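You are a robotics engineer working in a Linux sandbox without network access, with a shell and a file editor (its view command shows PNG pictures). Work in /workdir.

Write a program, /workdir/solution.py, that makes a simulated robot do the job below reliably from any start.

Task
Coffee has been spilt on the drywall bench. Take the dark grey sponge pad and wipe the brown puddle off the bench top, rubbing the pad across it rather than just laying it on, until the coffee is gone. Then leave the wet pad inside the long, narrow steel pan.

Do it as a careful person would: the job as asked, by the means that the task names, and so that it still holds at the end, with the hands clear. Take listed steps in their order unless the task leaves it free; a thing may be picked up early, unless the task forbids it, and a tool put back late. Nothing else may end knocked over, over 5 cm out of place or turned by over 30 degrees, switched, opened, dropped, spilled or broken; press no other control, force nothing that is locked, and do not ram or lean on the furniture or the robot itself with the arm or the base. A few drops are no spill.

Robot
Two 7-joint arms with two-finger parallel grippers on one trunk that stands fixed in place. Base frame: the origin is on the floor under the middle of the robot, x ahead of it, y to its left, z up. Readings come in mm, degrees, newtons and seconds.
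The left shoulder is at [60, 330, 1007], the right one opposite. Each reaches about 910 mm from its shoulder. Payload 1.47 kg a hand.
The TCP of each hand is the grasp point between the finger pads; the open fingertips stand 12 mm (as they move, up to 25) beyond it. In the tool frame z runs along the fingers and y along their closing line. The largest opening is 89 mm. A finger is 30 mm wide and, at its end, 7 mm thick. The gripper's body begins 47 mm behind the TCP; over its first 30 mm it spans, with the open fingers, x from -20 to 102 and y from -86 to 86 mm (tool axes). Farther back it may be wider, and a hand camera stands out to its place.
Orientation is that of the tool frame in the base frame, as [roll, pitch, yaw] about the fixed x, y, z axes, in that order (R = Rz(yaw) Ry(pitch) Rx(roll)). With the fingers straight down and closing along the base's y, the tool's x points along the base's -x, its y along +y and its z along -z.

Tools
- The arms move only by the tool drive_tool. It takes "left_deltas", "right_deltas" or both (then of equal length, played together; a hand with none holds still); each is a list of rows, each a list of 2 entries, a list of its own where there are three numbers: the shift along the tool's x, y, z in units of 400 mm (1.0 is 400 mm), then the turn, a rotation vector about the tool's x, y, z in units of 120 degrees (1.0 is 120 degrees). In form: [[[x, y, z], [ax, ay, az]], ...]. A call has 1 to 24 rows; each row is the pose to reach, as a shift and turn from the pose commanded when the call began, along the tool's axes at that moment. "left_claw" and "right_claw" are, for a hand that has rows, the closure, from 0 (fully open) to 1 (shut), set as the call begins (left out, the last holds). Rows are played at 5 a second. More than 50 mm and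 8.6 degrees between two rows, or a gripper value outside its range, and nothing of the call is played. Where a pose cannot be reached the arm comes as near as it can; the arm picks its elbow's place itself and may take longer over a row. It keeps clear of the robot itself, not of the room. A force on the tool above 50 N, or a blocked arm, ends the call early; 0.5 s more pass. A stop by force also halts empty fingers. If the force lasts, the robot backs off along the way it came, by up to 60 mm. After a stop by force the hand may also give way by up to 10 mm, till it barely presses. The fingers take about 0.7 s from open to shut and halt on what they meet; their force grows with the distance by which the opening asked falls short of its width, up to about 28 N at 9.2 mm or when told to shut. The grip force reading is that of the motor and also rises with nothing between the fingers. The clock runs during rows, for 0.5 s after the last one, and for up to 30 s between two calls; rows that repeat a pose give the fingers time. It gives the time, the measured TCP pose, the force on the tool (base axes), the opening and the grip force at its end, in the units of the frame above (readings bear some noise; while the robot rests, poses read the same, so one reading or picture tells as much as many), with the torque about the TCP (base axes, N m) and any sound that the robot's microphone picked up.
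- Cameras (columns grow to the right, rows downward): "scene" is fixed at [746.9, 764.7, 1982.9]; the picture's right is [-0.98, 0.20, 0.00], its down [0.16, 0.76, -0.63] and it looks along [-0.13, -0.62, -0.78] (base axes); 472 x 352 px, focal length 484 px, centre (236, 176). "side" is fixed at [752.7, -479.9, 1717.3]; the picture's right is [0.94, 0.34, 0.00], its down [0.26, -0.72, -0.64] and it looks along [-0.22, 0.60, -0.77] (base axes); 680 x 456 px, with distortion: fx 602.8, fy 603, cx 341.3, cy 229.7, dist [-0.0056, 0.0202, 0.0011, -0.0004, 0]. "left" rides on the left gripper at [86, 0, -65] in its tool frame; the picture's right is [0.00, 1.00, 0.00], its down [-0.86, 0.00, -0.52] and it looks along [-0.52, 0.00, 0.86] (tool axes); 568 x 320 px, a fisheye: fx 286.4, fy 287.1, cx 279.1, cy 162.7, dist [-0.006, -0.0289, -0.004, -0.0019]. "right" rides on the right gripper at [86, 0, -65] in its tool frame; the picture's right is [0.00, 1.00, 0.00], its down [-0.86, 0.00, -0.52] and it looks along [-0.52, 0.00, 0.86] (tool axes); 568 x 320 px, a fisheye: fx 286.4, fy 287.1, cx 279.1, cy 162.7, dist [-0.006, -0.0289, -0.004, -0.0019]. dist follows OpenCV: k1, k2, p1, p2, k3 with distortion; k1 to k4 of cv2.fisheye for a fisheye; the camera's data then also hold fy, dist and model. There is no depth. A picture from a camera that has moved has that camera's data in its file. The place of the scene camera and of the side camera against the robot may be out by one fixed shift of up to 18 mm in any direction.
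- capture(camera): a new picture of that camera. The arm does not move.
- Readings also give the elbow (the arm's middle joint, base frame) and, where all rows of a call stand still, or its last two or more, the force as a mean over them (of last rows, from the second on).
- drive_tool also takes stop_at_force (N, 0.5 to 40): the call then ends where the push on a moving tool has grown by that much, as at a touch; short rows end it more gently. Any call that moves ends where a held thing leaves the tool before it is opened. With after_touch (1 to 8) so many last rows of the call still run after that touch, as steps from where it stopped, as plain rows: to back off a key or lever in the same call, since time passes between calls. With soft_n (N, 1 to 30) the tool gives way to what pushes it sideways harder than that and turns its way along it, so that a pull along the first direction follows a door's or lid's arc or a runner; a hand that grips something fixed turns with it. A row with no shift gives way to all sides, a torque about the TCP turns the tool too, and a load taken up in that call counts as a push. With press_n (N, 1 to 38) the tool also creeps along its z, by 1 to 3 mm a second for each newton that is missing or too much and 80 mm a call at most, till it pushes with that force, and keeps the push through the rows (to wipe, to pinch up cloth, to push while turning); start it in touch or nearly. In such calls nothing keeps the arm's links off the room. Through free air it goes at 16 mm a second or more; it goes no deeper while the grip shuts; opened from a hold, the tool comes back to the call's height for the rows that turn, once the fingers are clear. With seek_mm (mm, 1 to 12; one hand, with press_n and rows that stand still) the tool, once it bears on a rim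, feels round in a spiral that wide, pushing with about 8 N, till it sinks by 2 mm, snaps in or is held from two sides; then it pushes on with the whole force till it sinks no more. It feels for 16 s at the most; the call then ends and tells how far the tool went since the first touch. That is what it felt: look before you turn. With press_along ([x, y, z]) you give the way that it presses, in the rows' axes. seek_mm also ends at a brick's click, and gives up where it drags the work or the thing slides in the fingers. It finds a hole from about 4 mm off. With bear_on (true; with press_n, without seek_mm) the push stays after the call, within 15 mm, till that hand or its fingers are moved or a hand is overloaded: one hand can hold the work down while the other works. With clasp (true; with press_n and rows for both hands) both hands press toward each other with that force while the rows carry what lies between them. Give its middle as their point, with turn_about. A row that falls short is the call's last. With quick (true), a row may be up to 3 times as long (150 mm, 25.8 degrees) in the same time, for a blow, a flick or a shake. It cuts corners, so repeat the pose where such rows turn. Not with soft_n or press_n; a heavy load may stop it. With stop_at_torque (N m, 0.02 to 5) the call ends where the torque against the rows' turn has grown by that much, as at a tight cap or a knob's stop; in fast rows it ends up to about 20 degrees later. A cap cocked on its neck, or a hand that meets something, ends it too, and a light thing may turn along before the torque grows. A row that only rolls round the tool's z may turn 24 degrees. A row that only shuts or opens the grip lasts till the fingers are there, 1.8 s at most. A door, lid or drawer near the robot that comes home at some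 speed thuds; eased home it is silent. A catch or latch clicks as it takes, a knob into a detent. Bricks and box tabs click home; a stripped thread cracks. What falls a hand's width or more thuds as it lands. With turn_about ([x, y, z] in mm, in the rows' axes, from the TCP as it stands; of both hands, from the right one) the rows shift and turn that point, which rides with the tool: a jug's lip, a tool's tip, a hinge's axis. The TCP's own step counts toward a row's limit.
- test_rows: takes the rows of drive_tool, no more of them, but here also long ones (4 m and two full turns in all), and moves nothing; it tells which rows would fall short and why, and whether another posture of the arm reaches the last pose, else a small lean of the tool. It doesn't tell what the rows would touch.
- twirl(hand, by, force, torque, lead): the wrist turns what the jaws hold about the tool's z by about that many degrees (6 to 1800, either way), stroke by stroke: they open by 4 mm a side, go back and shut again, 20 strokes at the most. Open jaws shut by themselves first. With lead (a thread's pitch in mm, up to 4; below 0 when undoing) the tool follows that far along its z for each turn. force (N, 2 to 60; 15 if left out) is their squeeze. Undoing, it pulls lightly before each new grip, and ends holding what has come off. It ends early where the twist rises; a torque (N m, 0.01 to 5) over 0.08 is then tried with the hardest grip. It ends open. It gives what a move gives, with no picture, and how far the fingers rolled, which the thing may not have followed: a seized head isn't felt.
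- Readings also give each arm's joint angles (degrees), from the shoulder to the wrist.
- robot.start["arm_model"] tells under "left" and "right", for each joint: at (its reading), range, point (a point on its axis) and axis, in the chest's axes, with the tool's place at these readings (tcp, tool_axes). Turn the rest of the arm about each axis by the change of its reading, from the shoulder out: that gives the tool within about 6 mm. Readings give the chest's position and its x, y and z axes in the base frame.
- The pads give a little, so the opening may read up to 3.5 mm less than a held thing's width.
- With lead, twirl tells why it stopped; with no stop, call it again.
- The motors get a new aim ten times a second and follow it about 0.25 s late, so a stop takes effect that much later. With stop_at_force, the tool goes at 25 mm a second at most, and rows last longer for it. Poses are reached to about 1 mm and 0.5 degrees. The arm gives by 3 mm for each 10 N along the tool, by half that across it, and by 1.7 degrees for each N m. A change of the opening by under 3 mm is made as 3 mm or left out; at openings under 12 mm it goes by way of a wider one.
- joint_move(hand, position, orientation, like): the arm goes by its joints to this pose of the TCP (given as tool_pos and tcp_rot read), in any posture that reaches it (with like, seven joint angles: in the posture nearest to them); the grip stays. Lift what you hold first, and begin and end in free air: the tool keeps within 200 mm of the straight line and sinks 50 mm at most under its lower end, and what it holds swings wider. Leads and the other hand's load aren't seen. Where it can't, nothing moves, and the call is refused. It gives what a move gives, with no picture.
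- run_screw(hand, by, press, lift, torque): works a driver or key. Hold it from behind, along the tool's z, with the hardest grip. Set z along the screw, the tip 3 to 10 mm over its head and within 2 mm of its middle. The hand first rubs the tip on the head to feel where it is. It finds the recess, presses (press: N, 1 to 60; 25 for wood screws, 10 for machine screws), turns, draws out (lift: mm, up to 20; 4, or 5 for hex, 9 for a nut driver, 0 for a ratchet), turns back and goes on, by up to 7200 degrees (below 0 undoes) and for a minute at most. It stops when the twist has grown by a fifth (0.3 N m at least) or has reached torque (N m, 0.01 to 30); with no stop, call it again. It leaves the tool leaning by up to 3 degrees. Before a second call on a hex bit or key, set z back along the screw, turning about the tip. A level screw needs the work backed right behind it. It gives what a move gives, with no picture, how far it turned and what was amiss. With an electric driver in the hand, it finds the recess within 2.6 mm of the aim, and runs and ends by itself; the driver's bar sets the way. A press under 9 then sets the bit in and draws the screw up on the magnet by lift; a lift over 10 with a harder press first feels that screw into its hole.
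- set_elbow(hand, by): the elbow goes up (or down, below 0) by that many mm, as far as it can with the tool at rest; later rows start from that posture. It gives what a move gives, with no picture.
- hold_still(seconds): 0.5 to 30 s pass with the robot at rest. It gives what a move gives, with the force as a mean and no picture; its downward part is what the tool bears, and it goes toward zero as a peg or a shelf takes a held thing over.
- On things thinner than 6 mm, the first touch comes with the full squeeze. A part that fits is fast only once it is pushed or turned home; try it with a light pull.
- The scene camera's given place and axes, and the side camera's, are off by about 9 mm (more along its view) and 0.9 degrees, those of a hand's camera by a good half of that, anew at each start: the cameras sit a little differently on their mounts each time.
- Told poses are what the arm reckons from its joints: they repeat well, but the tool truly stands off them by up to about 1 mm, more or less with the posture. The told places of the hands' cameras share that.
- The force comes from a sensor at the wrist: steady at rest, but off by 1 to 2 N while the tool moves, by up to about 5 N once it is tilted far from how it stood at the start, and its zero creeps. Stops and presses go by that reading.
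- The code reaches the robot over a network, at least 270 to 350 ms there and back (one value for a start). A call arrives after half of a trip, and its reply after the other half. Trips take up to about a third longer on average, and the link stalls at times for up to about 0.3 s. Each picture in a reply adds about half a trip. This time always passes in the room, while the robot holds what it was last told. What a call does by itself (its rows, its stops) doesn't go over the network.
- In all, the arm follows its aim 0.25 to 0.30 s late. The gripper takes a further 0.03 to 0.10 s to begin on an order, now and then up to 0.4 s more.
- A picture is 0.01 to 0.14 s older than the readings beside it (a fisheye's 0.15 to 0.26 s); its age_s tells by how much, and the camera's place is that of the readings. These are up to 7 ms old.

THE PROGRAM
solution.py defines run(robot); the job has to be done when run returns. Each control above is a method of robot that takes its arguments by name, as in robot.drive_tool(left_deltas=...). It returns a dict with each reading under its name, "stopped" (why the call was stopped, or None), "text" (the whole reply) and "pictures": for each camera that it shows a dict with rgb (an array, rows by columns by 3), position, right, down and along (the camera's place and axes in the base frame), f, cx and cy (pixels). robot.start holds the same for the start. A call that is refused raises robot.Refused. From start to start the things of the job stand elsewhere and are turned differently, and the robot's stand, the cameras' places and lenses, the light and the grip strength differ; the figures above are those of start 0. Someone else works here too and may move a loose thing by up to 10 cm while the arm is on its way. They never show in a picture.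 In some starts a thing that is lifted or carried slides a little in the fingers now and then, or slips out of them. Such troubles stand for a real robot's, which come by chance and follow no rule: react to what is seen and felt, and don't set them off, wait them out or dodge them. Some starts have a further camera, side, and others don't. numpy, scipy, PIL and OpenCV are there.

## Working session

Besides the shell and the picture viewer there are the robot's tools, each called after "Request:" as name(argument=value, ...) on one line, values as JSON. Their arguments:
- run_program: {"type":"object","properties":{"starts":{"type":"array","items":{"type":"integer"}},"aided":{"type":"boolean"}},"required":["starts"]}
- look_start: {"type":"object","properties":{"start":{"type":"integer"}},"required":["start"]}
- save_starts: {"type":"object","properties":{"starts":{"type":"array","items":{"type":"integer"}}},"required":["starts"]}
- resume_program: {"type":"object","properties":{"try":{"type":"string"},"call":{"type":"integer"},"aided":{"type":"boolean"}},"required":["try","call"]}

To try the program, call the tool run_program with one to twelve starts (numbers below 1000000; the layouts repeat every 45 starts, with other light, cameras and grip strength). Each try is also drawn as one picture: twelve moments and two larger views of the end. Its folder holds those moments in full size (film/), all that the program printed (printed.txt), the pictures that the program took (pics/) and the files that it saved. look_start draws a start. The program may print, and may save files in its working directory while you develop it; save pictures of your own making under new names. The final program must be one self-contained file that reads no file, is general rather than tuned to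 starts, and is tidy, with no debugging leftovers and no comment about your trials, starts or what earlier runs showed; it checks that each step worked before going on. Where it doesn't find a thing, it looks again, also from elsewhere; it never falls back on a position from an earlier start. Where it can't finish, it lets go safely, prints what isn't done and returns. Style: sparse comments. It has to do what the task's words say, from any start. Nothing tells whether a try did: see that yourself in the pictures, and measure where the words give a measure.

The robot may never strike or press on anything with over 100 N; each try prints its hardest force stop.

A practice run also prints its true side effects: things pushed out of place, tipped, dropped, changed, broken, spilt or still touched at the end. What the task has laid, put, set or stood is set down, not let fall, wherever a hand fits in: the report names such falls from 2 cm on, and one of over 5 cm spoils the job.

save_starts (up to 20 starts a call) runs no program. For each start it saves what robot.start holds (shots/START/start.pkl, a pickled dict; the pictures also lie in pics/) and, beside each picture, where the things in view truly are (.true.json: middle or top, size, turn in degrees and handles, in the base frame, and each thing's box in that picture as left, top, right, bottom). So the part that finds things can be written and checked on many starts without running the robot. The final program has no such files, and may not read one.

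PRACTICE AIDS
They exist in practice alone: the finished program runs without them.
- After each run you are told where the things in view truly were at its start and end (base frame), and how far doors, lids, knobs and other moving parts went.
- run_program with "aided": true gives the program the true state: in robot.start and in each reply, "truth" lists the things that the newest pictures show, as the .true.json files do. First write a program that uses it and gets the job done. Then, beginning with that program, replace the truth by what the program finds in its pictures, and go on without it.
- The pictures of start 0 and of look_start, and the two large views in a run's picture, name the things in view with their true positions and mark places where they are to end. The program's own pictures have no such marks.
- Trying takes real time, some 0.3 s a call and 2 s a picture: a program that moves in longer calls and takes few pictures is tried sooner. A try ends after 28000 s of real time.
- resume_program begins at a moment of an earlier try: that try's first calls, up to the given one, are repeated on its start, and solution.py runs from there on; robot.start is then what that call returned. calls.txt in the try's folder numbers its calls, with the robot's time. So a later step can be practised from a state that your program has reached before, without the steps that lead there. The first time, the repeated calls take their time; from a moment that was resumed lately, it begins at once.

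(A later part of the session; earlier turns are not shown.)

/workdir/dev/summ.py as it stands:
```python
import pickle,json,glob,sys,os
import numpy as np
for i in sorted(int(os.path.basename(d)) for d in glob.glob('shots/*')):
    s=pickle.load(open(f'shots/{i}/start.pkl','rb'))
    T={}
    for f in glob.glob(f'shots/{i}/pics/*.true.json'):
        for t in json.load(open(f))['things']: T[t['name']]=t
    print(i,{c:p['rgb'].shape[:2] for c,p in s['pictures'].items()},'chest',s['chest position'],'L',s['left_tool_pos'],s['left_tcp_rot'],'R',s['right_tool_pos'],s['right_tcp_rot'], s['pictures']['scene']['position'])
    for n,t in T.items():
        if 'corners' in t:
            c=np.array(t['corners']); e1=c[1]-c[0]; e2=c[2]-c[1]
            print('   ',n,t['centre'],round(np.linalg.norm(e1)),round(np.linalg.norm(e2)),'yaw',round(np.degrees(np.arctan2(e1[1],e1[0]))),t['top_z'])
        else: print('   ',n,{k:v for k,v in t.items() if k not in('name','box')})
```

View /workdir/dev/m0.png

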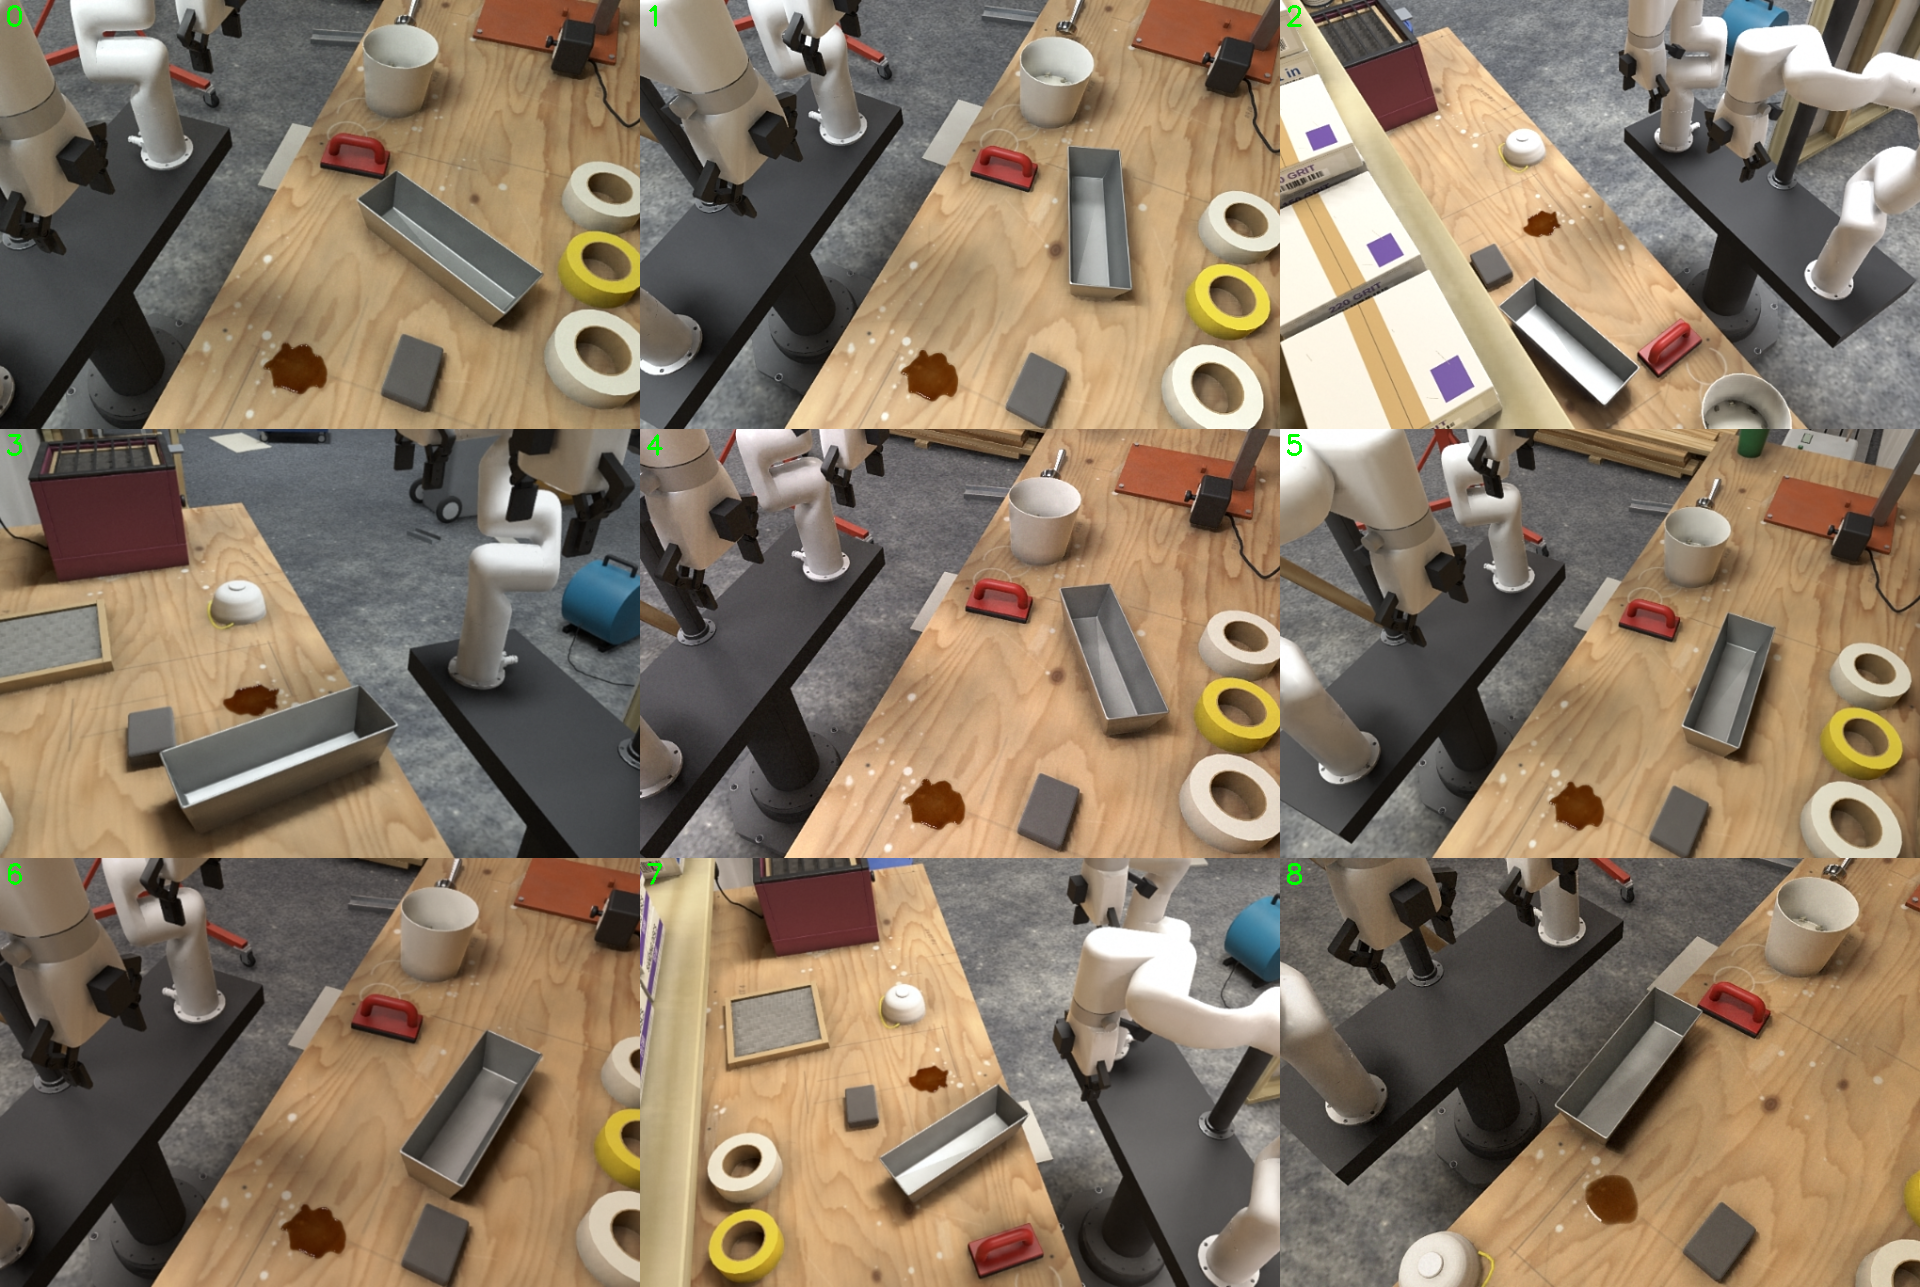

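View /workdir/dev/m1.png

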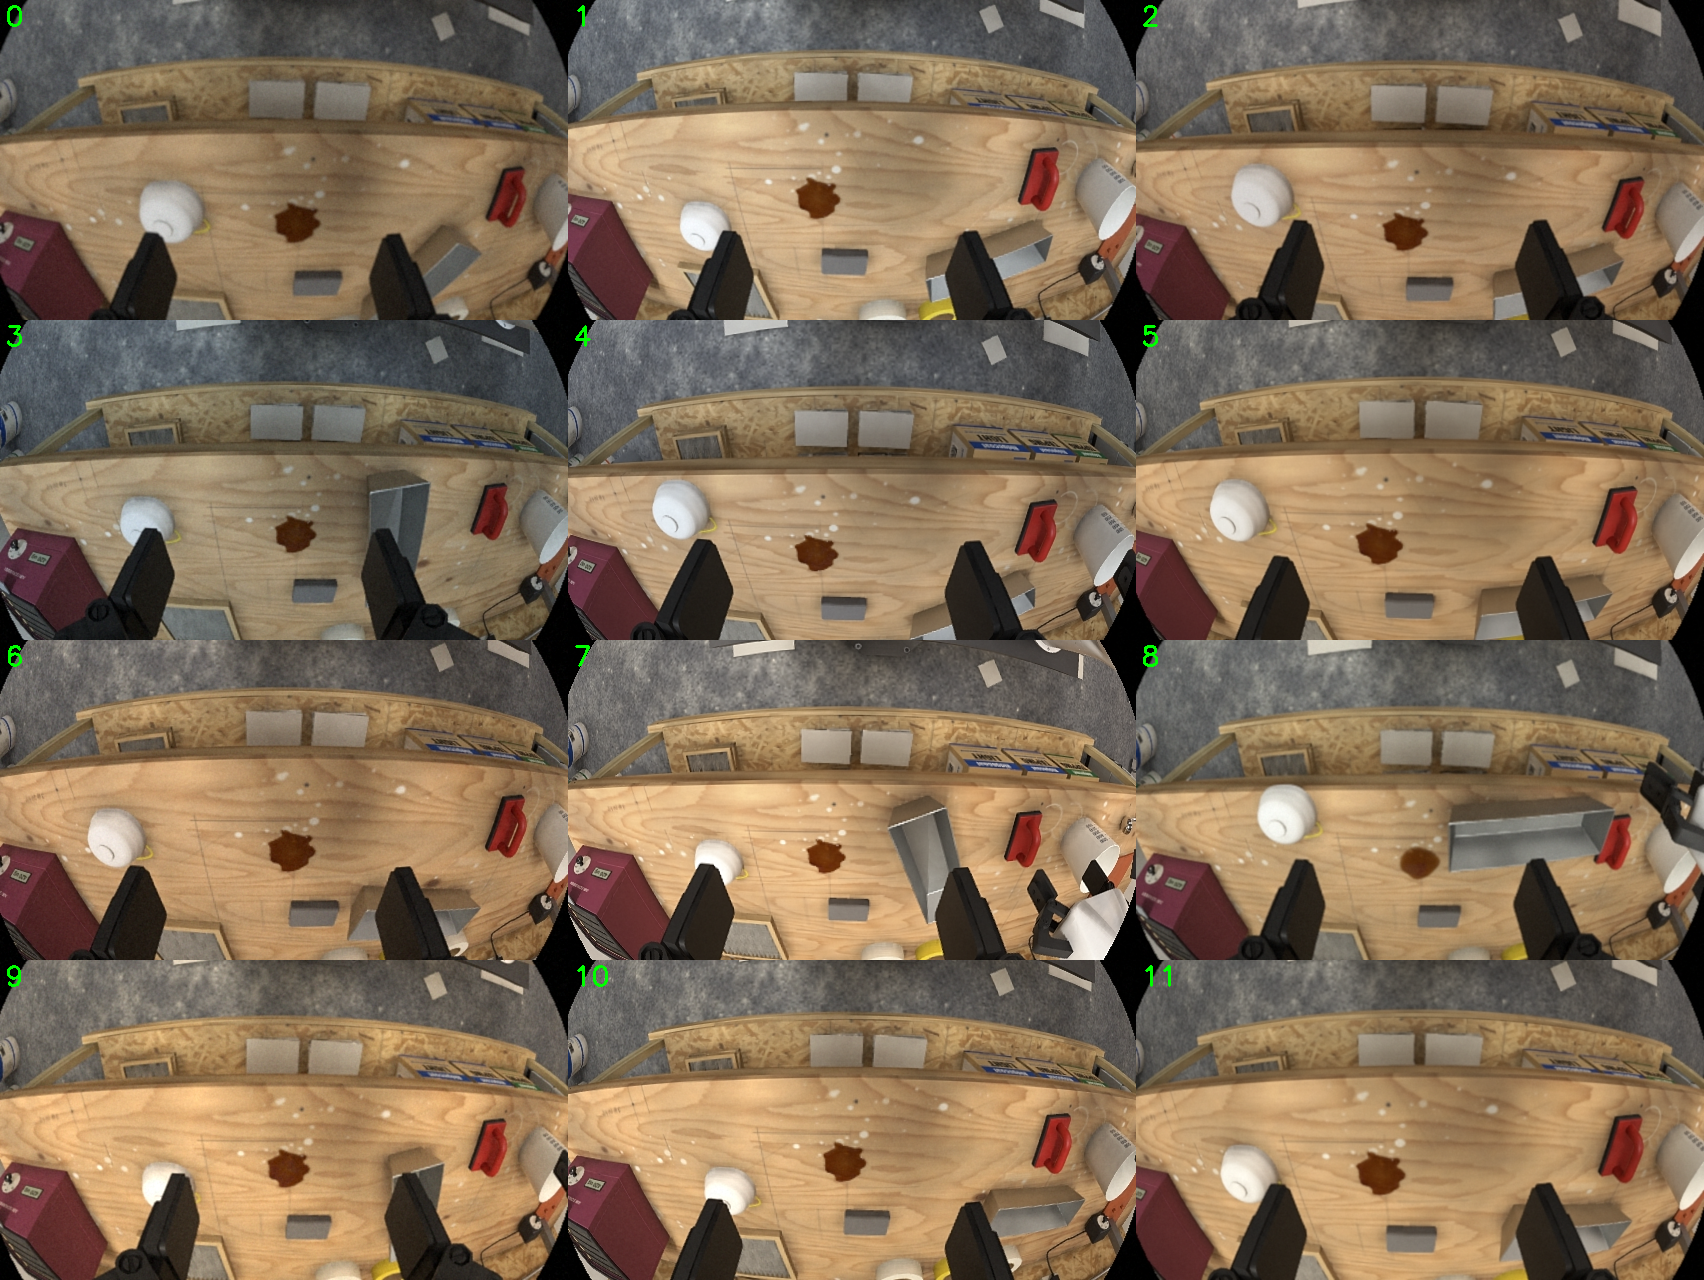

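Request:
save_starts(starts=[20,21,22,23,24,25,26,27,28,29])

```text
shots/20: start.pkl, pics/000_scene.true.json, pics/000_right.true.json, pics/000_left.true.json, pics/000_side.true.json
shots/21: start.pkl, pics/000_scene.true.json, pics/000_right.true.json, pics/000_left.true.json, pics/000_side.true.json
shots/22: start.pkl, pics/000_scene.true.json, pics/000_right.true.json, pics/000_left.true.json, pics/000_side.true.json
shots/23: start.pkl, pics/000_scene.true.json, pics/000_right.true.json, pics/000_left.true.json, pics/000_side.true.json
shots/24: start.pkl, pics/000_scene.true.json, pics/000_right.true.json, pics/000_left.true.json, pics/000_side.true.json
shots/25: start.pkl, pics/000_scene.true.json, pics/000_right.true.json, pics/000_left.true.json, pics/000_side.true.json
shots/26: start.pkl, pics/000_scene.true.json, pics/000_right.true.json, pics/000_left.true.json, pics/000_side.true.json
shots/27: start.pkl, pics/000_scene.true.json, pics/000_right.true.json, pics/000_left.true.json, pics/000_side.true.json
shots/28: start.pkl, pics/000_scene.true.json, pics/000_right.true.json, pics/000_left.true.json, pics/000_side.true.json
shots/29: start.pkl, pics/000_scene.true.json, pics/000_right.true.json, pics/000_left.true.json, pics/000_side.true.json
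```

```bash
cd /workdir; python3 dev/summ.py | awk '/^2[0-9] /{p=1} p' | cut -c1-200; python3 - <<'E'
import cv2,numpy as np,pickle
ims=[]
for i in range(20,30):
    s=pickle.load(open(f'/workdir/shots/{i}/start.pkl','rb'))
    im=s['pictures']['scene']['rgb'][:,:,::-1]
    im=cv2.resize(im,(480,int(480*im.shape[0]/im.shape[1])))
    o=np.zeros((370,480,3),np.uint8); o[:im.shape[0]]=im[:370]
    cv2.putText(o,str(i),(5,25),0,0.9,(0,255,0),2); ims.append(o)
g=ims
while len(g)<12: g.append(np.zeros_like(ims[0]))
cv2.imwrite(f'/workdir/dev/m0.png',np.vstack([np.hstack(g[r*4:r*4+4]) for r in range(3)]))
E
```

```text
20 {'scene': (352, 472), 'right': (320, 568), 'left': (320, 568), 'side': (456, 680)} chest [-0.0, 0.1, 1007.1] L [385.6, 68.0, 1200.6] [-180.0, 0.0, 180.0] R [340.4, -194.4, 1219.2] [180.0, 0.0, 180.
    sanding sponge [766.0, -200.0, 913.0] 97 64 yaw -92 926.0
    mud pan {'centre': [677.0, 17.0, 939.0], 'size': [310.0, 105.0, 78.0], 'yaw': 11.0, 'tilt': 0, 'foot_top_z': [900.0, 978.0]}
    rubber float {'centre': [546.0, 200.0, 937.0], 'size': [130.0, 68.0, 75.0], 'yaw': 5.0, 'tilt': 0, 'foot_top_z': [900.0, 975.0]}
    dust mask {'centre': [477.0, -500.0, 932.0], 'size': [122.0, 116.0, 63.0], 'yaw': -90.0, 'tilt': 0, 'foot_top_z': [900.0, 963.0]}
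21 {'scene': (352, 472), 'right': (320, 568), 'left': (320, 568), 'side': (456, 680)} chest [-0.2, 0.1, 1006.9] L [311.0, 78.3, 1244.6] [-179.9, 0.0, -180.0] R [338.0, -197.7, 1226.0] [-180.0, 0.0, -1
    sanding sponge [766.0, -150.0, 913.0] 97 64 yaw -92 926.0
    mud pan {'centre': [734.0, -2.0, 939.0], 'size': [310.0, 105.0, 78.0], 'yaw': -164.0, 'tilt': 0, 'foot_top_z': [900.0, 978.0]}
    rubber float {'centre': [546.0, 250.0, 937.0], 'size': [130.0, 68.0, 75.0], 'yaw': 5.0, 'tilt': 0, 'foot_top_z': [900.0, 975.0]}
22 {'scene': (352, 472), 'right': (320, 568), 'left': (320, 568), 'side': (456, 680)} chest [-0.0, 0.1, 1007.0] L [316.5, 48.6, 1233.3] [-179.9, 0.1, -180.0] R [332.7, -205.8, 1266.9] [179.9, 0.1, 180
    sanding sponge [766.0, -200.0, 913.0] 97 64 yaw -92 926.0
    mud pan {'centre': [678.0, -24.0, 939.0], 'size': [310.0, 105.0, 78.0], 'yaw': 2.0, 'tilt': 0, 'foot_top_z': [900.0, 978.0]}
    rubber float {'centre': [546.0, 200.0, 937.0], 'size': [130.0, 68.0, 75.0], 'yaw': 5.0, 'tilt': 0, 'foot_top_z': [900.0, 975.0]}
23 {'scene': (352, 472), 'right': (320, 568), 'left': (320, 568), 'side': (456, 680)} chest [-0.0, -0.2, 1007.0] L [387.5, 56.0, 1241.8] [-180.0, 0.0, 180.0] R [317.4, -228.9, 1194.4] [180.0, 0.0, 180
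    sanding sponge [766.0, -200.0, 913.0] 97 64 yaw -92 926.0
    mud pan {'centre': [733.0, 106.0, 939.0], 'size': [310.0, 105.0, 78.0], 'yaw': 105.0, 'tilt': 0, 'foot_top_z': [900.0, 978.0]}
    rubber float {'centre': [546.0, 200.0, 937.0], 'size': [130.0, 68.0, 75.0], 'yaw': 5.0, 'tilt': 0, 'foot_top_z': [900.0, 975.0]}
24 {'scene': (352, 472), 'right': (320, 568), 'left': (320, 568), 'side': (456, 680)} chest [0.0, -0.0, 1007.0] L [373.5, 117.3, 1188.8] [180.0, 0.0, -180.0] R [280.6, -154.3, 1286.3] [179.9, 0.1, -18
    sanding sponge [816.0, -150.0, 913.0] 97 64 yaw -92 926.0
    mud pan {'centre': [660.0, 38.0, 939.0], 'size': [310.0, 105.0, 78.0], 'yaw': 143.0, 'tilt': 0, 'foot_top_z': [900.0, 978.0]}
    rubber float {'centre': [596.0, 250.0, 937.0], 'size': [130.0, 68.0, 75.0], 'yaw': 5.0, 'tilt': 0, 'foot_top_z': [900.0, 975.0]}
25 {'scene': (352, 472), 'right': (320, 568), 'left': (320, 568), 'side': (456, 680)} chest [0.0, 0.1, 1007.0] L [306.3, 93.4, 1293.9] [180.0, 0.0, -180.0] R [287.3, -141.7, 1290.8] [180.0, 0.0, 180.0
    sanding sponge [766.0, -150.0, 913.0] 97 64 yaw -92 926.0
    mud pan {'centre': [689.0, 201.0, 939.0], 'size': [310.0, 105.0, 78.0], 'yaw': 88.0, 'tilt': 0, 'foot_top_z': [900.0, 978.0]}
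26 {'scene': (352, 472), 'right': (320, 568), 'left': (320, 568), 'side': (456, 680)} chest [0.0, 0.1, 1007.0] L [370.4, 127.0, 1241.6] [-180.0, 0.0, 180.0] R [314.4, -234.6, 1229.4] [180.0, 0.1, -180
    sanding sponge [766.0, -150.0, 913.0] 97 64 yaw -92 926.0
    mud pan {'centre': [616.0, 17.0, 939.0], 'size': [310.0, 105.0, 78.0], 'yaw': 167.0, 'tilt': 0, 'foot_top_z': [900.0, 978.0]}
    rubber float {'centre': [546.0, 250.0, 937.0], 'size': [130.0, 68.0, 75.0], 'yaw': 5.0, 'tilt': 0, 'foot_top_z': [900.0, 975.0]}
    dust mask {'centre': [525.0, -450.0, 932.0], 'size': [122.0, 116.0, 63.0], 'yaw': -90.0, 'tilt': 0, 'foot_top_z': [900.0, 963.0]}
27 {'scene': (352, 472), 'right': (320, 568), 'left': (320, 568), 'side': (456, 680)} chest [0.1, 0.1, 1007.1] L [308.4, 87.2, 1242.6] [180.0, 0.0, 180.0] R [293.0, -129.2, 1296.8] [180.0, 0.0, 180.0]
    sanding sponge [766.0, -150.0, 913.0] 97 64 yaw -92 926.0
    mud pan {'centre': [751.0, 106.0, 939.0], 'size': [310.0, 105.0, 78.0], 'yaw': 71.0, 'tilt': 0, 'foot_top_z': [900.0, 978.0]}
    rubber float {'centre': [546.0, 250.0, 937.0], 'size': [130.0, 68.0, 75.0], 'yaw': 5.0, 'tilt': 0, 'foot_top_z': [900.0, 975.0]}
28 {'scene': (352, 472), 'right': (320, 568), 'left': (320, 568), 'side': (456, 680)} chest [0.2, -0.0, 1007.0] L [317.7, 39.9, 1168.7] [-180.0, 0.0, 179.9] R [306.7, -244.0, 1255.0] [180.0, 0.0, -180
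    sanding sponge [816.0, -200.0, 913.0] 97 64 yaw -92 926.0
    mud pan {'centre': [813.0, 6.0, 939.0], 'size': [310.0, 105.0, 78.0], 'yaw': -174.0, 'tilt': 0, 'foot_top_z': [900.0, 978.0]}
    rubber float {'centre': [596.0, 200.0, 937.0], 'size': [130.0, 68.0, 75.0], 'yaw': 5.0, 'tilt': 0, 'foot_top_z': [900.0, 975.0]}
29 {'scene': (352, 472), 'right': (320, 568), 'left': (320, 568), 'side': (456, 680)} chest [0.0, 0.0, 1006.9] L [361.0, 150.9, 1225.4] [179.9, 0.1, 179.9] R [368.6, -131.1, 1204.0] [180.0, 0.0, 180.0
    sanding sponge [816.0, -150.0, 913.0] 97 64 yaw -92 926.0
    mud pan {'centre': [856.0, 276.0, 939.0], 'size': [310.0, 105.0, 78.0], 'yaw': -115.0, 'tilt': 0, 'foot_top_z': [900.0, 978.0]}
    rubber float {'centre': [596.0, 250.0, 937.0], 'size': [130.0, 68.0, 75.0], 'yaw': 5.0, 'tilt': 0, 'foot_top_z': [900.0, 975.0]}
    dust mask {'centre': [616.0, -385.0, 932.0], 'size': [122.0, 116.0, 63.0], 'yaw': -90.0, 'tilt': 0, 'foot_top_z': [900.0, 963.0]}
```

View /workdir/dev/m0.png

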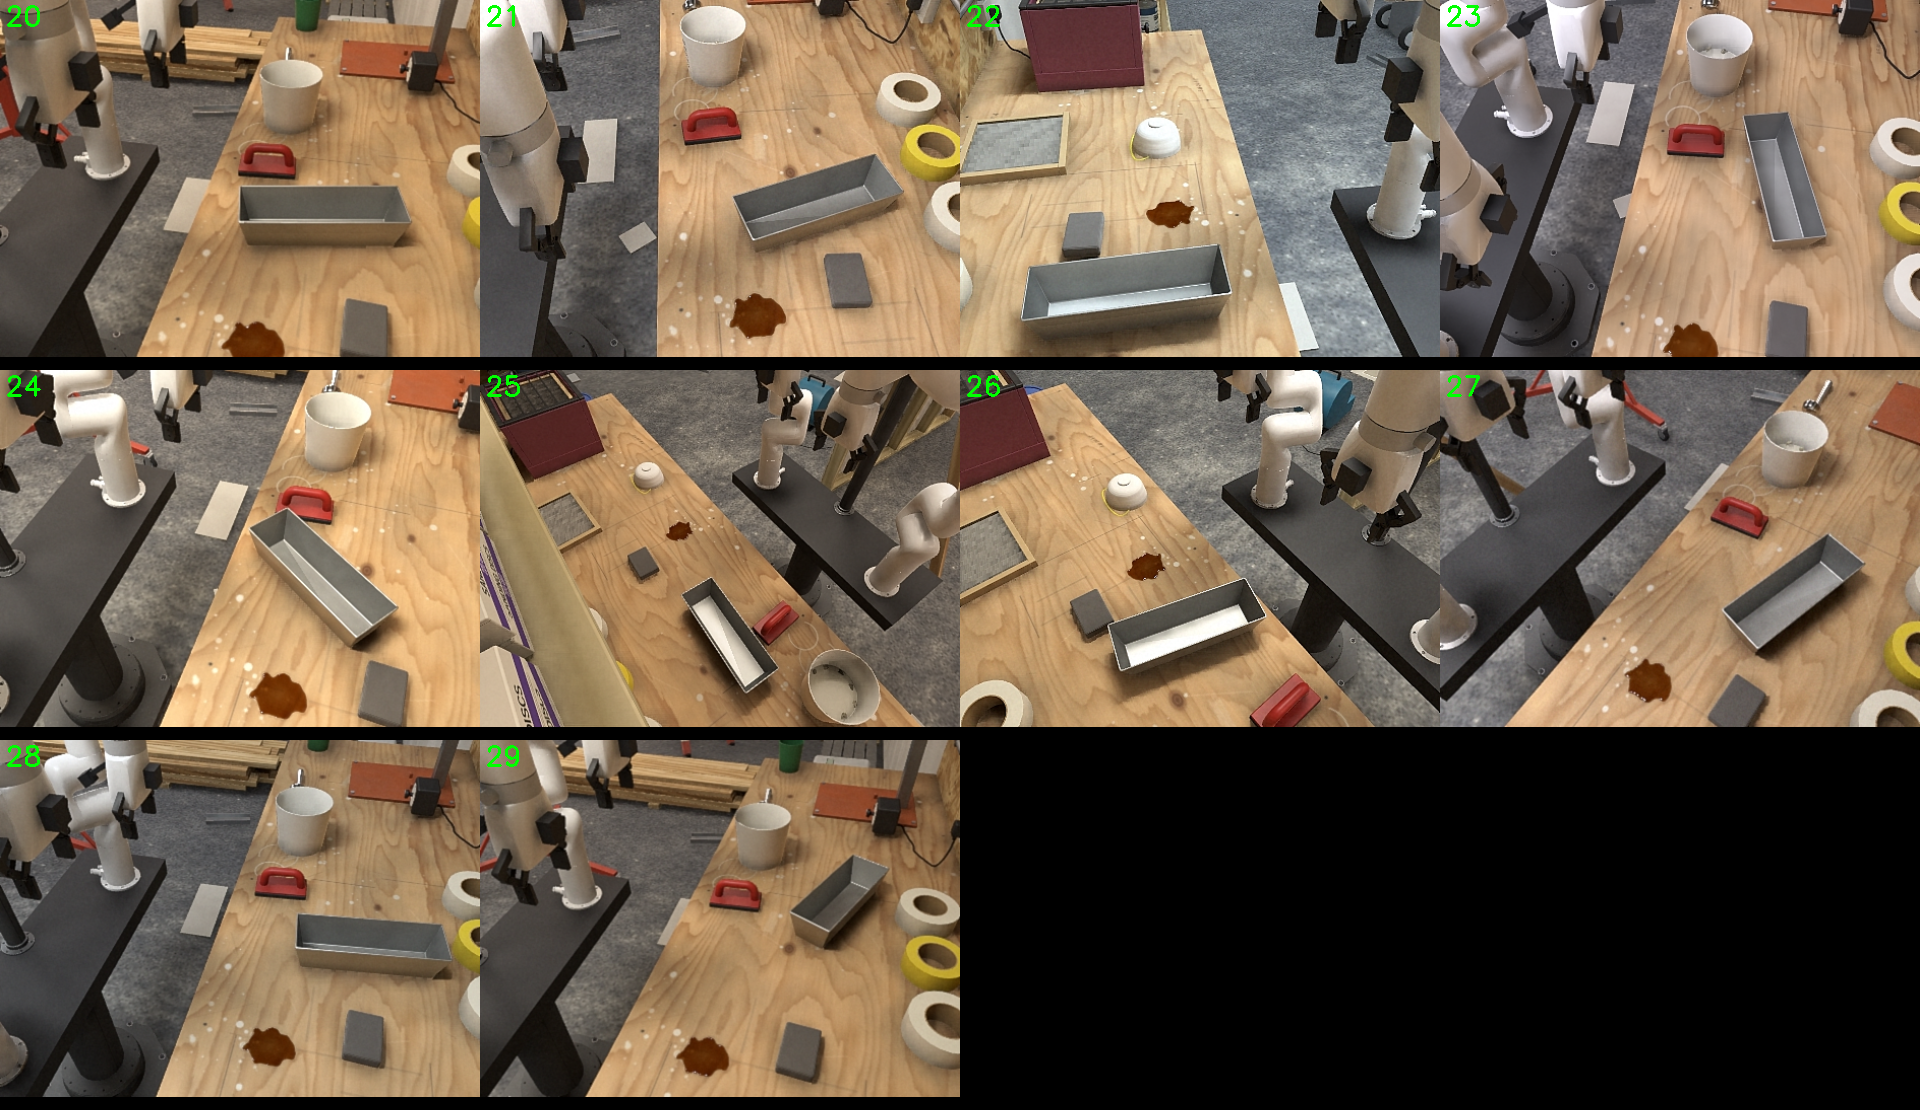

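```bash
cd /workdir; cat > dev/base.py <<'E'
import numpy as np
import cv2
from scipy.spatial.transform import Rotation as Rot

HANDS = ("left", "right")
UP = np.array([0.0, 0.0, 1.0])


def unit(v):
    v = np.asarray(v, float)
    return v / np.linalg.norm(v)


def rotvec(v):
    return cv2.Rodrigues(np.asarray(v, float))[0]


def turn_of(R):
    return Rot.from_matrix(R).as_rotvec()


def heading(a):
    return np.array([np.cos(a), np.sin(a), 0.0])


def frame(z, y):
    """Tool axes with the fingers along z and the closing line nearest to y."""
    z = unit(z)
    y = unit(y - np.dot(y, z) * z)
    return np.column_stack([np.cross(y, z), y, z])


class Arm:
    def __init__(self, model, chest, axes):
        A = np.array(axes, float).T
        self.at = np.radians(model["at"])
        self.lo, self.hi = np.radians(model["range"]).T
        self.point = np.array(model["point"]) @ A.T + chest
        axis = np.array(model["axis"]) @ A.T
        self.axis = axis / np.linalg.norm(axis, axis=1)[:, None]
        self.tcp = A @ model["tcp"] + chest
        self.axes = A @ np.array(model["tool_axes"]).T
        self.shoulder = self.point[0]

    def fk(self, q):
        R, t = np.eye(3), np.zeros(3)
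        points, axes = np.empty((7, 3)), np.empty((7, 3))
        for i in range(7):
            points[i], axes[i] = R @ self.point[i] + t, R @ self.axis[i]
            R = R @ rotvec(self.axis[i] * (q[i] - self.at[i]))
            t = points[i] - R @ self.point[i]
        return R @ self.tcp + t, R @ self.axes, points, axes

    def ik(self, p, R, q, steps=60):
        q = np.array(q, float)
        for _ in range(steps):
            p0, R0, points, axes = self.fk(q)
            e = np.r_[p - p0, 250 * turn_of(R @ R0.T)]
            if np.linalg.norm(e) < 0.3:
                return q
            J = np.vstack([np.cross(axes, p0 - points).T, 250 * axes.T])
            dq = J.T @ np.linalg.solve(J @ J.T + 100 * np.eye(6), e)
            q = np.clip(q + dq * min(1, 0.3 / np.abs(dq).max()), self.lo + 0.03, self.hi - 0.03)
        return None

    def spare(self, p, R):
        """How much farther the arm could stretch at this pose (mm)."""
        v = p - 247 * R[:, 2] - self.shoulder
        along = v @ R[:, 2]
        across = np.sqrt(max(v @ v - along ** 2, 0))
        return 648 - np.hypot(along, across - 76)
E
cat > dev/reach.py <<'E'
import pickle,sys
sys.path.insert(0,'/workdir/dev')
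from base import *
s=pickle.load(open('/workdir/shots/0/start.pkl','rb'))
A={h:Arm(s['arm_model'][h],np.array(s['chest position']),s['chest axes']) for h in HANDS}
a=A['right']
print(a.fk(a.at)[:2])
for i in (1,7,19):
    t=pickle.load(open(f'/workdir/shots/{i}/start.pkl','rb'))
    for h in HANDS: print(A[h].fk(np.radians(t[h+'_joint angles']))[0],t[h+'_tool_pos'])
for p in ([766,-100,922],[766,-150,922],[766,-200,922],[816,-100,922],[816,-200,922]):
    print(p)
    for pitch in (0,15,30,45):
        out=[]
        for roll in (0,5,10,15,20,25,30):
            R=rotvec([0,-np.radians(roll),0])@rotvec([np.radians(pitch),0,0])@frame([0,0,-1],np.array([1.,0,0]))
            # roll about y of base after pitch
            q=a.ik(np.array(p,float),R,a.at)
            out.append('%5.0f%s'%(a.spare(np.array(p),R),'*' if q is not None else ' '))
        print('  pitch',pitch,' '.join(out))
E
python3 dev/reach.py
```

```text
(array([ 345.4, -183.8, 1204.5]), array([[-1.0e+00, -1.2e-03, -5.0e-04],
       [-1.2e-03,  1.0e+00, -1.0e-04],
       [ 5.0e-04, -1.0e-04, -1.0e+00]]))
[ 306.40540606   91.95856804 1258.71974194] [306.5, 92.6, 1258.6]
[ 361.73550652 -148.98436913 1249.3546586 ] [362.0, -149.0, 1249.2]
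[ 381.18428379   87.81548924 1198.34363032] [381.4, 88.5, 1198.3]
[ 276.72078674 -161.83181559 1291.73141681] [276.5, -161.3, 1291.4]
[ 287.98025644  140.26105002 1297.43354144] [287.8, 140.2, 1297.2]
[ 370.32792181 -127.56831519 1217.89802368] [370.5, -127.7, 1218.0]
[766, -100, 922]
  pitch 0   -38    -17      4*    25*    45*    63*    81*
  pitch 15   -18      2*    23*    43*    62*    80*    96*
  pitch 30    -2     17*    35*    53*    70*    86*   101*
  pitch 45    10*    25*    40*    55*    68*    82*    94*
[766, -150, 922]
  pitch 0   -24     -3     19*    40*    60*    79*    97*
  pitch 15    -9     12*    33*    53*    73*    91*   108*
  pitch 30     4*    22*    41*    59*    77*    93*   109*
  pitch 45    12*    27*    43*    57*    72*    85*    98*
[766, -200, 922]
  pitch 0   -14      8*    30*    51*    72*    91*   110*
  pitch 15    -3     18*    40*    60*    80*    99*   116*
  pitch 30     5*    25*    43*    62*    80*    97*   112*
  pitch 45    10*    26*    41*    56*    71*    85*    98*
[816, -100, 922]
  pitch 0   -84    -63    -42    -21     -2     17*    35*
  pitch 15   -66    -45    -25     -5     14*    32*    49*
  pitch 30   -50    -32    -14      4*    21*    37*    52*
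  pitch 45   -39    -24     -9      5*    19*    32*    44*
[816, -200, 922]
  pitch 0   -62    -40    -18      3*    24*    43*    61*
  pitch 15   -51    -30     -9     11*    31*    50*    67*
  pitch 30   -44    -25     -6     13*    30*    47*    63*
  pitch 45   -39    -24     -8      7*    21*    35*    48*
```

```bash
cd /workdir; cat > dev/motion0.py <<'E'

class Bot:
    def __init__(self, robot):
        self.robot = robot
        s = robot.start
        self.last = s
        self.truth = s.get("truth")
        if "arm_model" in s:
            self.arm = {h: Arm(s["arm_model"][h], np.array(s["chest position"]), s["chest axes"]) for h in HANDS}
        self.cmd = {h: self.pose(h) for h in HANDS}

    def pose(self, h):
        return np.array(self.last[h + "_tool_pos"]), Rot.from_euler("xyz", self.last[h + "_tcp_rot"], degrees=True).as_matrix()

    def took(self, r):
        self.last = {**self.last, **r}
        return r

    def show(self, h, tag=""):
        r = self.last
        print(tag, "t", r["time"], h, r[h + "_tool_pos"], r[h + "_tcp_rot"], "cmd", np.round(self.cmd[h][0], 1), "F", r[h + "_wrist_force"], "w", r[h + "_width"], "g", r[h + "_grasp_force"], "stop", r["stopped"], list(r["pictures"]))

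    def things(self):
        t = self.last.get("truth")
        if isinstance(t, dict):
            t = t.get("things", t)
        return {x["name"]: x for x in t}

    def move(self, h, *poses, step=40, turn=8, claw=None, hold=0, tag="", **kw):
        p0, R0 = self.cmd[h]
        path = []
        for p, R in poses:
            p = np.array(p, float)
            R = R0 if R is None else R
            w = turn_of(R0.T @ R)
            n = max(1, int(np.ceil(max(np.linalg.norm(p - p0) / step, np.degrees(np.linalg.norm(w)) / turn))))
            path += [(p0 + (p - p0) * k / n, R0 @ rotvec(w * k / n)) for k in range(1, n + 1)]
            p0, R0 = p, R
        path += [(p0, R0)] * hold
        while path:
            part, path = path[:24], path[24:]
            p0, R0 = self.cmd[h]
            rows = [[(R0.T @ (p - p0) / 400).tolist(), (np.degrees(turn_of(R0.T @ R)) / 120).tolist()] for p, R in part]
            args = {h + "_deltas": rows, **kw}
            if claw is not None:
                args[h + "_claw"] = claw
            r = self.took(self.robot.drive_tool(**args))
            self.cmd[h] = part[-1]
            self.show(h, tag)
            if r["stopped"] or "press_n" in kw:
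                print("   TEXT", r["text"].split("time:")[0], r["text"].split("chest axes")[-1][55:])
                self.cmd[h] = self.pose(h)
                if r["stopped"]:
                    break
        return r

    def grip(self, h, w):
        return self.move(h, hold=4, claw=float(np.clip(1 - w / 88.9, 0, 1)), tag="grip %g" % w)

    def look(self, *cams):
        for c in cams:
            r = self.took(self.robot.capture(camera=c))
        if r.get("truth"):
            for n, t in self.things().items():
                if "sponge" in n or "pan" in n:
                    print("   ", {k: v for k, v in t.items() if k != "box"})
        return r

    def jump(self, h, p, R, like=None):
        args = dict(hand=h, position=[float(x) for x in p], orientation=Rot.from_matrix(R).as_euler("xyz", degrees=True).tolist())
        if like is not None:
            args["like"] = np.degrees(like).tolist()
        r = self.took(self.robot.joint_move(**args))
        self.cmd[h] = self.pose(h)
        self.show(h, "jump")
        return r
E
cat > dev/e1.py <<'E'

def run(robot):
    b = Bot(robot)
    print(robot.start["truth"])
    h = "right"
    c = np.array(b.things()["sanding sponge"]["centre"])
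    R = rotvec([0, -np.radians(7), 0]) @ rotvec([np.radians(10), 0, 0]) @ frame([0, 0, -1], heading(np.radians(-2)))
    print(R, b.arm[h].spare(c + [0, 0, 14], R))
    r = b.move(h, ([600, -200, 1100], R))
    print(r["text"]); print(r.keys())
    b.move(h, (c + [0, 0, 14] - 70 * R[:, 2], R))
    b.look("right")
    b.move(h, (c + [0, 0, 14], R), step=20)
    b.look("right", "side")
    for w in (70, 62, 56, 50, 40, 0):
        b.grip(h, w)
    b.look("right", "side")
    b.move(h, (c + [-30, 0, 60], R), step=20)
    b.look("right", "side")
E
cat dev/base.py dev/motion0.py dev/e1.py > solution.py
```

```text
(no output)
```

Request:
run_program(starts=[5], aided=true)

```text
start 5: the program ran to its end; ended at 26 s after 17 calls; force stops 0; side effects: sanding sponge is still touched; sanding sponge was laid on the spill, not wiped over it; picture: runs/003_start5/film.png
truly, at the start (base frame, mm): sanding sponge middle [766.0, -200.0, 913.0]; mud pan middle [760.0, 90.0, 939.0], turned 91.0 degrees; rubber float middle [546.0, 200.0, 937.0], turned 5.0 degrees; dust mask middle [523.0, -500.0, 932.0], turned -90.0 degrees
truly, at the end (base frame, mm): sanding sponge middle [756.0, -203.0, 930.0]; mud pan middle [760.0, 90.0, 939.0], turned 91.0 degrees; joint tape roll middle [1018.0, -91.0, 926.0], turned -90.0 degrees; dust mask middle [523.0, -500.0, 932.0], turned -90.0 degrees; clean air filter middle [946.0, -520.0, 912.0], turned -87.0 degrees; mesh tape roll middle [1016.0, 80.0, 924.0], turned -90.0 degrees; rubber float middle [546.0, 200.0, 937.0], turned 5.0 degrees
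758.0, -211.9, 996.9] [173.3, -10.2, 89.2] cmd [ 757.6 -212.2  995.4] F [-0.3, 0.1, -0.6] w 88.7 g 0.1 stop None []
    {'name': 'sanding sponge', 'centre': [766.0, -200.0, 913.0], 'corners': [[736.0, -150.0, 912.0], [732.0, -247.0, 915.0], [796.0, -250.0, 915.0], [800.0, -153.0, 915.0]], 'top_z': 926.0}
    {'name': 'mud pan', 'centre': [760.0, 90.0, 939.0], 'size': [310.0, 105.0, 78.0], 'yaw': 91.0, 'tilt': 0, 'foot_top_z': [900.0, 978.0]}
 t 9.0 right [765.9, -199.5, 927.1] [173.3, -10.2, 89.2] cmd [ 766. -200.  927.] F [-0.4, -0.1, -0.9] w 88.7 g 0.0 stop None []
    {'name': 'sanding sponge', 'centre': [766.0, -200.0, 913.0], 'corners': [[736.0, -150.0, 912.0], [732.0, -247.0, 915.0], [796.0, -250.0, 915.0], [800.0, -153.0, 915.0]], 'top_z': 926.0}
    {'name': 'mud pan', 'centre': [760.0, 90.0, 939.0], 'size': [310.0, 105.0, 78.0], 'yaw': 91.0, 'tilt': 0, 'foot_top_z': [900.0, 978.0]}
grip 70 t 11.9 right [765.9, -199.7, 927.1] [173.3, -10.2, 89.2] cmd [ 766. -200.  927.] F [-0.6, 0.0, -0.5] w 70.0 g 0.1 stop None []
grip 62 t 13.8 right [765.9, -199.8, 927.4] [173.3, -10.2, 89.2] cmd [ 766. -200.  927.] F [-0.6, -0.3, 0.7] w 62.7 g 2.4 stop None []
grip 56 t 15.8 right [766.0, -200.0, 927.6] [173.3, -10.2, 89.2] cmd [ 766. -200.  927.] F [-0.6, -0.4, 1.7] w 57.1 g 4.3 stop None []
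grip 50 t 17.7 right [766.1, -200.0, 928.3] [173.1, -10.3, 89.3] cmd [ 766. -200.  927.] F [-0.4, -0.5, 2.3] w 51.7 g 5.9 stop None []
grip 40 t 19.6 right [766.7, -199.9, 929.1] [173.0, -10.0, 89.3] cmd [ 766. -200.  927.] F [0.0, -0.3, 3.5] w 42.3 g 8.0 stop None []
grip 0 t 21.9 right [767.1, -200.0, 933.0] [172.5, -10.3, 89.4] cmd [ 766. -200.  927.] F [0.6, -1.0, 7.0] w 20.7 g 26.4 stop None []
    {'name': 'sanding sponge', 'centre': [771.0, -200.0, 914.0], 'corners': [[740.0, -157.0, 913.0], [737.0, -240.0, 918.0], [803.0, -242.0, 906.0], [806.0, -161.0, 905.0]], 'top_z': 929.0}
    {'name': 'mud pan', 'centre': [760.0, 90.0, 939.0], 'size': [310.0, 105.0, 78.0], 'yaw': 91.0, 'tilt': 0, 'foot_top_z': [900.0, 978.0]}
 t 25.2 right [736.5, -200.2, 972.3] [173.7, -10.1, 89.1] cmd [ 736. -200.  973.] F [-0.5, 0.0, -0.7] w 2.7 g 27.6 stop None []
    {'name': 'sanding sponge', 'centre': [756.0, -203.0, 930.0], 'corners': [[728.0, -153.0, 934.0], [718.0, -246.0, 941.0], [783.0, -254.0, 926.0], [793.0, -160.0, 921.0]], 'top_z': 958.0}
    {'name': 'mud pan', 'centre': [760.0, 90.0, 939.0], 'size': [310.0, 105.0, 78.0], 'yaw': 91.0, 'tilt': 0, 'foot_top_z': [900.0, 978.0]}
```

```bash
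cd /workdir; ls runs/ runs/003_start5 runs/003_start5/*/; head -c 5000 runs/003_start5/printed.txt; cat runs/003_start5/calls.txt | cut -c1-150
```

```text
runs/:
003_start5

runs/003_start5:
calls.txt
film
film.png
pics
printed.txt
solution.py

runs/003_start5/film/:
00_0s.png
01_0s.png
02_6s.png
03_6s.png
04_12s.png
05_12s.png
06_18s.png
07_18s.png
08_23s.png
09_23s.png
10_26s.png
11_26s.png

runs/003_start5/pics/:
000_left.json
000_left.png
000_right.json
000_right.png
000_scene.json
000_scene.png
000_side.json
000_side.png
004_right.json
004_right.png
006_right.json
006_right.png
007_side.json
007_side.png
016_right.json
016_right.png
017_side.json
017_side.png
020_right.json
020_right.png
021_side.json
021_side.png
[{'name': 'sanding sponge', 'centre': [766.0, -200.0, 913.0], 'corners': [[736.0, -150.0, 912.0], [732.0, -247.0, 915.0], [796.0, -250.0, 915.0], [800.0, -153.0, 915.0]], 'top_z': 926.0}, {'name': 'mud pan', 'centre': [760.0, 90.0, 939.0], 'size': [310.0, 105.0, 78.0], 'yaw': 91.0, 'tilt': 0, 'foot_top_z': [900.0, 978.0]}, {'name': 'rubber float', 'centre': [546.0, 200.0, 937.0], 'size': [130.0, 68.0, 75.0], 'yaw': 5.0, 'tilt': 0, 'foot_top_z': [900.0, 975.0]}, {'name': 'dust mask', 'centre': [523.0, -500.0, 932.0], 'size': [122.0, 116.0, 63.0], 'yaw': -90.0, 'tilt': 0, 'foot_top_z': [900.0, 963.0]}]
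[[ 0.01348986  0.99268008  0.12001787]
 [ 0.98420783 -0.03436929  0.17364818]
 [ 0.17650202  0.11578004 -0.97746715]] 22.785470181466394
 t 3.3 right [600.0, -199.8, 1099.9] [173.4, -10.2, 89.2] cmd [ 600. -200. 1100.] F [-0.4, -0.3, -0.6] w 88.7 g 0.1 stop None []
time: 3.3
left_tool_pos: [311.5, 75.7, 1282.6]
left_tcp_rot: [180.0, 0.0, 179.9]
left_wrist_force: [-0.2, 0.1, 0.1]
left_torque: [-0.02, -0.04, 0.0]
left_width: 88.7
left_grasp_force: 0.1
left_joint angles: [47.4, -7.8, -1.7, 70.7, -0.3, 117.1, -134.5]
left_elbow: [69.1, 322.1, 1303.7]
right_tool_pos: [600.0, -199.8, 1099.9]
right_tcp_rot: [173.4, -10.2, 89.2]
right_wrist_force: [-0.4, -0.3, -0.6]
right_torque: [0.06, -0.07, 0.0]
right_width: 88.7
right_grasp_force: 0.1
right_joint angles: [46.6, 10.7, -41.5, 87.5, 16.7, 76.9, -85.2]
right_elbow: [149.1, -285.9, 1287.9]
right joints allow a turn about the tool's z of: [280.0, -90.0]
chest position: [-0.0, 0.1, 1007.0]
chest axes: [[1.0, 0.0001, 0.0], [-0.0001, 1.0, -0.0001], [0.0, 0.0001, 1.0]]
dict_keys(['stopped', 'text', 'time', 'left_tool_pos', 'left_tcp_rot', 'left_wrist_force', 'left_torque', 'left_width', 'left_grasp_force', 'left_joint angles', 'left_elbow', 'right_tool_pos', 'right_tcp_rot', 'right_wrist_force', 'right_torque', 'right_width', 'right_grasp_force', 'right_joint angles', 'right_elbow', "right joints allow a turn about the tool's z of", 'chest position', 'chest axes', 'truth', 'pictures'])
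 t 6.0 right [758.0, -211.9, 996.9] [173.3, -10.2, 89.2] cmd [ 757.6 -212.2  995.4] F [-0.3, 0.1, -0.6] w 88.7 g 0.1 stop None []
    {'name': 'sanding sponge', 'centre': [766.0, -200.0, 913.0], 'corners': [[736.0, -150.0, 912.0], [732.0, -247.0, 915.0], [796.0, -250.0, 915.0], [800.0, -153.0, 915.0]], 'top_z': 926.0}
    {'name': 'mud pan', 'centre': [760.0, 90.0, 939.0], 'size': [310.0, 105.0, 78.0], 'yaw': 91.0, 'tilt': 0, 'foot_top_z': [900.0, 978.0]}
 t 9.0 right [765.9, -199.5, 927.1] [173.3, -10.2, 89.2] cmd [ 766. -200.  927.] F [-0.4, -0.1, -0.9] w 88.7 g 0.0 stop None []
    {'name': 'sanding sponge', 'centre': [766.0, -200.0, 913.0], 'corners': [[736.0, -150.0, 912.0], [732.0, -247.0, 915.0], [796.0, -250.0, 915.0], [800.0, -153.0, 915.0]], 'top_z': 926.0}
    {'name': 'mud pan', 'centre': [760.0, 90.0, 939.0], 'size': [310.0, 105.0, 78.0], 'yaw': 91.0, 'tilt': 0, 'foot_top_z': [900.0, 978.0]}
grip 70 t 11.9 right [765.9, -199.7, 927.1] [173.3, -10.2, 89.2] cmd [ 766. -200.  927.] F [-0.6, 0.0, -0.5] w 70.0 g 0.1 stop None []
grip 62 t 13.8 right [765.9, -199.8, 927.4] [173.3, -10.2, 89.2] cmd [ 766. -200.  927.] F [-0.6, -0.3, 0.7] w 62.7 g 2.4 stop None []
grip 56 t 15.8 right [766.0, -200.0, 927.6] [173.3, -10.2, 89.2] cmd [ 766. -200.  927.] F [-0.6, -0.4, 1.7] w 57.1 g 4.3 stop None []
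grip 50 t 17.7 right [766.1, -200.0, 928.3] [173.1, -10.3, 89.3] cmd [ 766. -200.  927.] F [-0.4, -0.5, 2.3] w 51.7 g 5.9 stop None []
grip 40 t 19.6 right [766.7, -199.9, 929.1] [173.0, -10.0, 89.3] cmd [ 766. -200.  927.] F [0.0, -0.3, 3.5] w 42.3 g 8.0 stop None []
grip 0 t 21.9 right [767.1, -200.0, 933.0] [172.5, -10.3, 89.4] cmd [ 766. -200.  927.] F [0.6, -1.0, 7.0] w 20.7 g 26.4 stop None []
    {'name': 'sanding sponge', 'centre': [771.0, -200.0, 914.0], 'corners': [[740.0, -157.0, 913.0], [737.0, -240.0, 918.0], [803.0, -242.0, 906.0], [806.0, -161.0, 905.0]], 'top_z': 929.0}
    {'name': 'mud pan', 'centre': [760.0, 90.0, 939.0], 'size': [310.0, 105.0, 78.0], 'yaw': 91.0, 'tilt': 0, 'foot_top_z': [900.0, 978.0]}
 t 25.2 right [736.5, -200.2, 972.3] [173.7, -10.1, 89.1] cmd [ 736. -200.  973.] F [-0.5, 0.0, -0.7] w 2.7 g 27.6 stop None []
    {'name': 'sanding sponge', 'centre': [756.0, -203.0, 930.0], 'corners': [[728.0, -153.0, 934.0], [718.0, -246.0, 941.0], [783.0, -254.0, 926.0], [793.0, -160.0, 921.0]], 'top_z': 958.0}
    {'name': 'mud pan', 'centre': [760.0, 90.0, 939.0], 'size': [310.0, 105.0, 78.0], 'yaw': 91.0, 'tilt': 0, 'foot_top_z': [900.0, 978.0]}
1 3.3 s drive_tool
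2 6.0 s drive_tool
3 6.3 s capture
4 9.0 s drive_tool
5 9.3 s capture
6 9.8 s capture
7 11.9 s drive_tool
8 13.8 s drive_tool
9 15.8 s drive_tool
10 17.7 s drive_tool
11 19.6 s drive_tool
12 21.9 s drive_tool
13 22.2 s capture
14 22.8 s capture
15 25.2 s drive_tool
16 25.5 s capture
17 26.0 s capture
```

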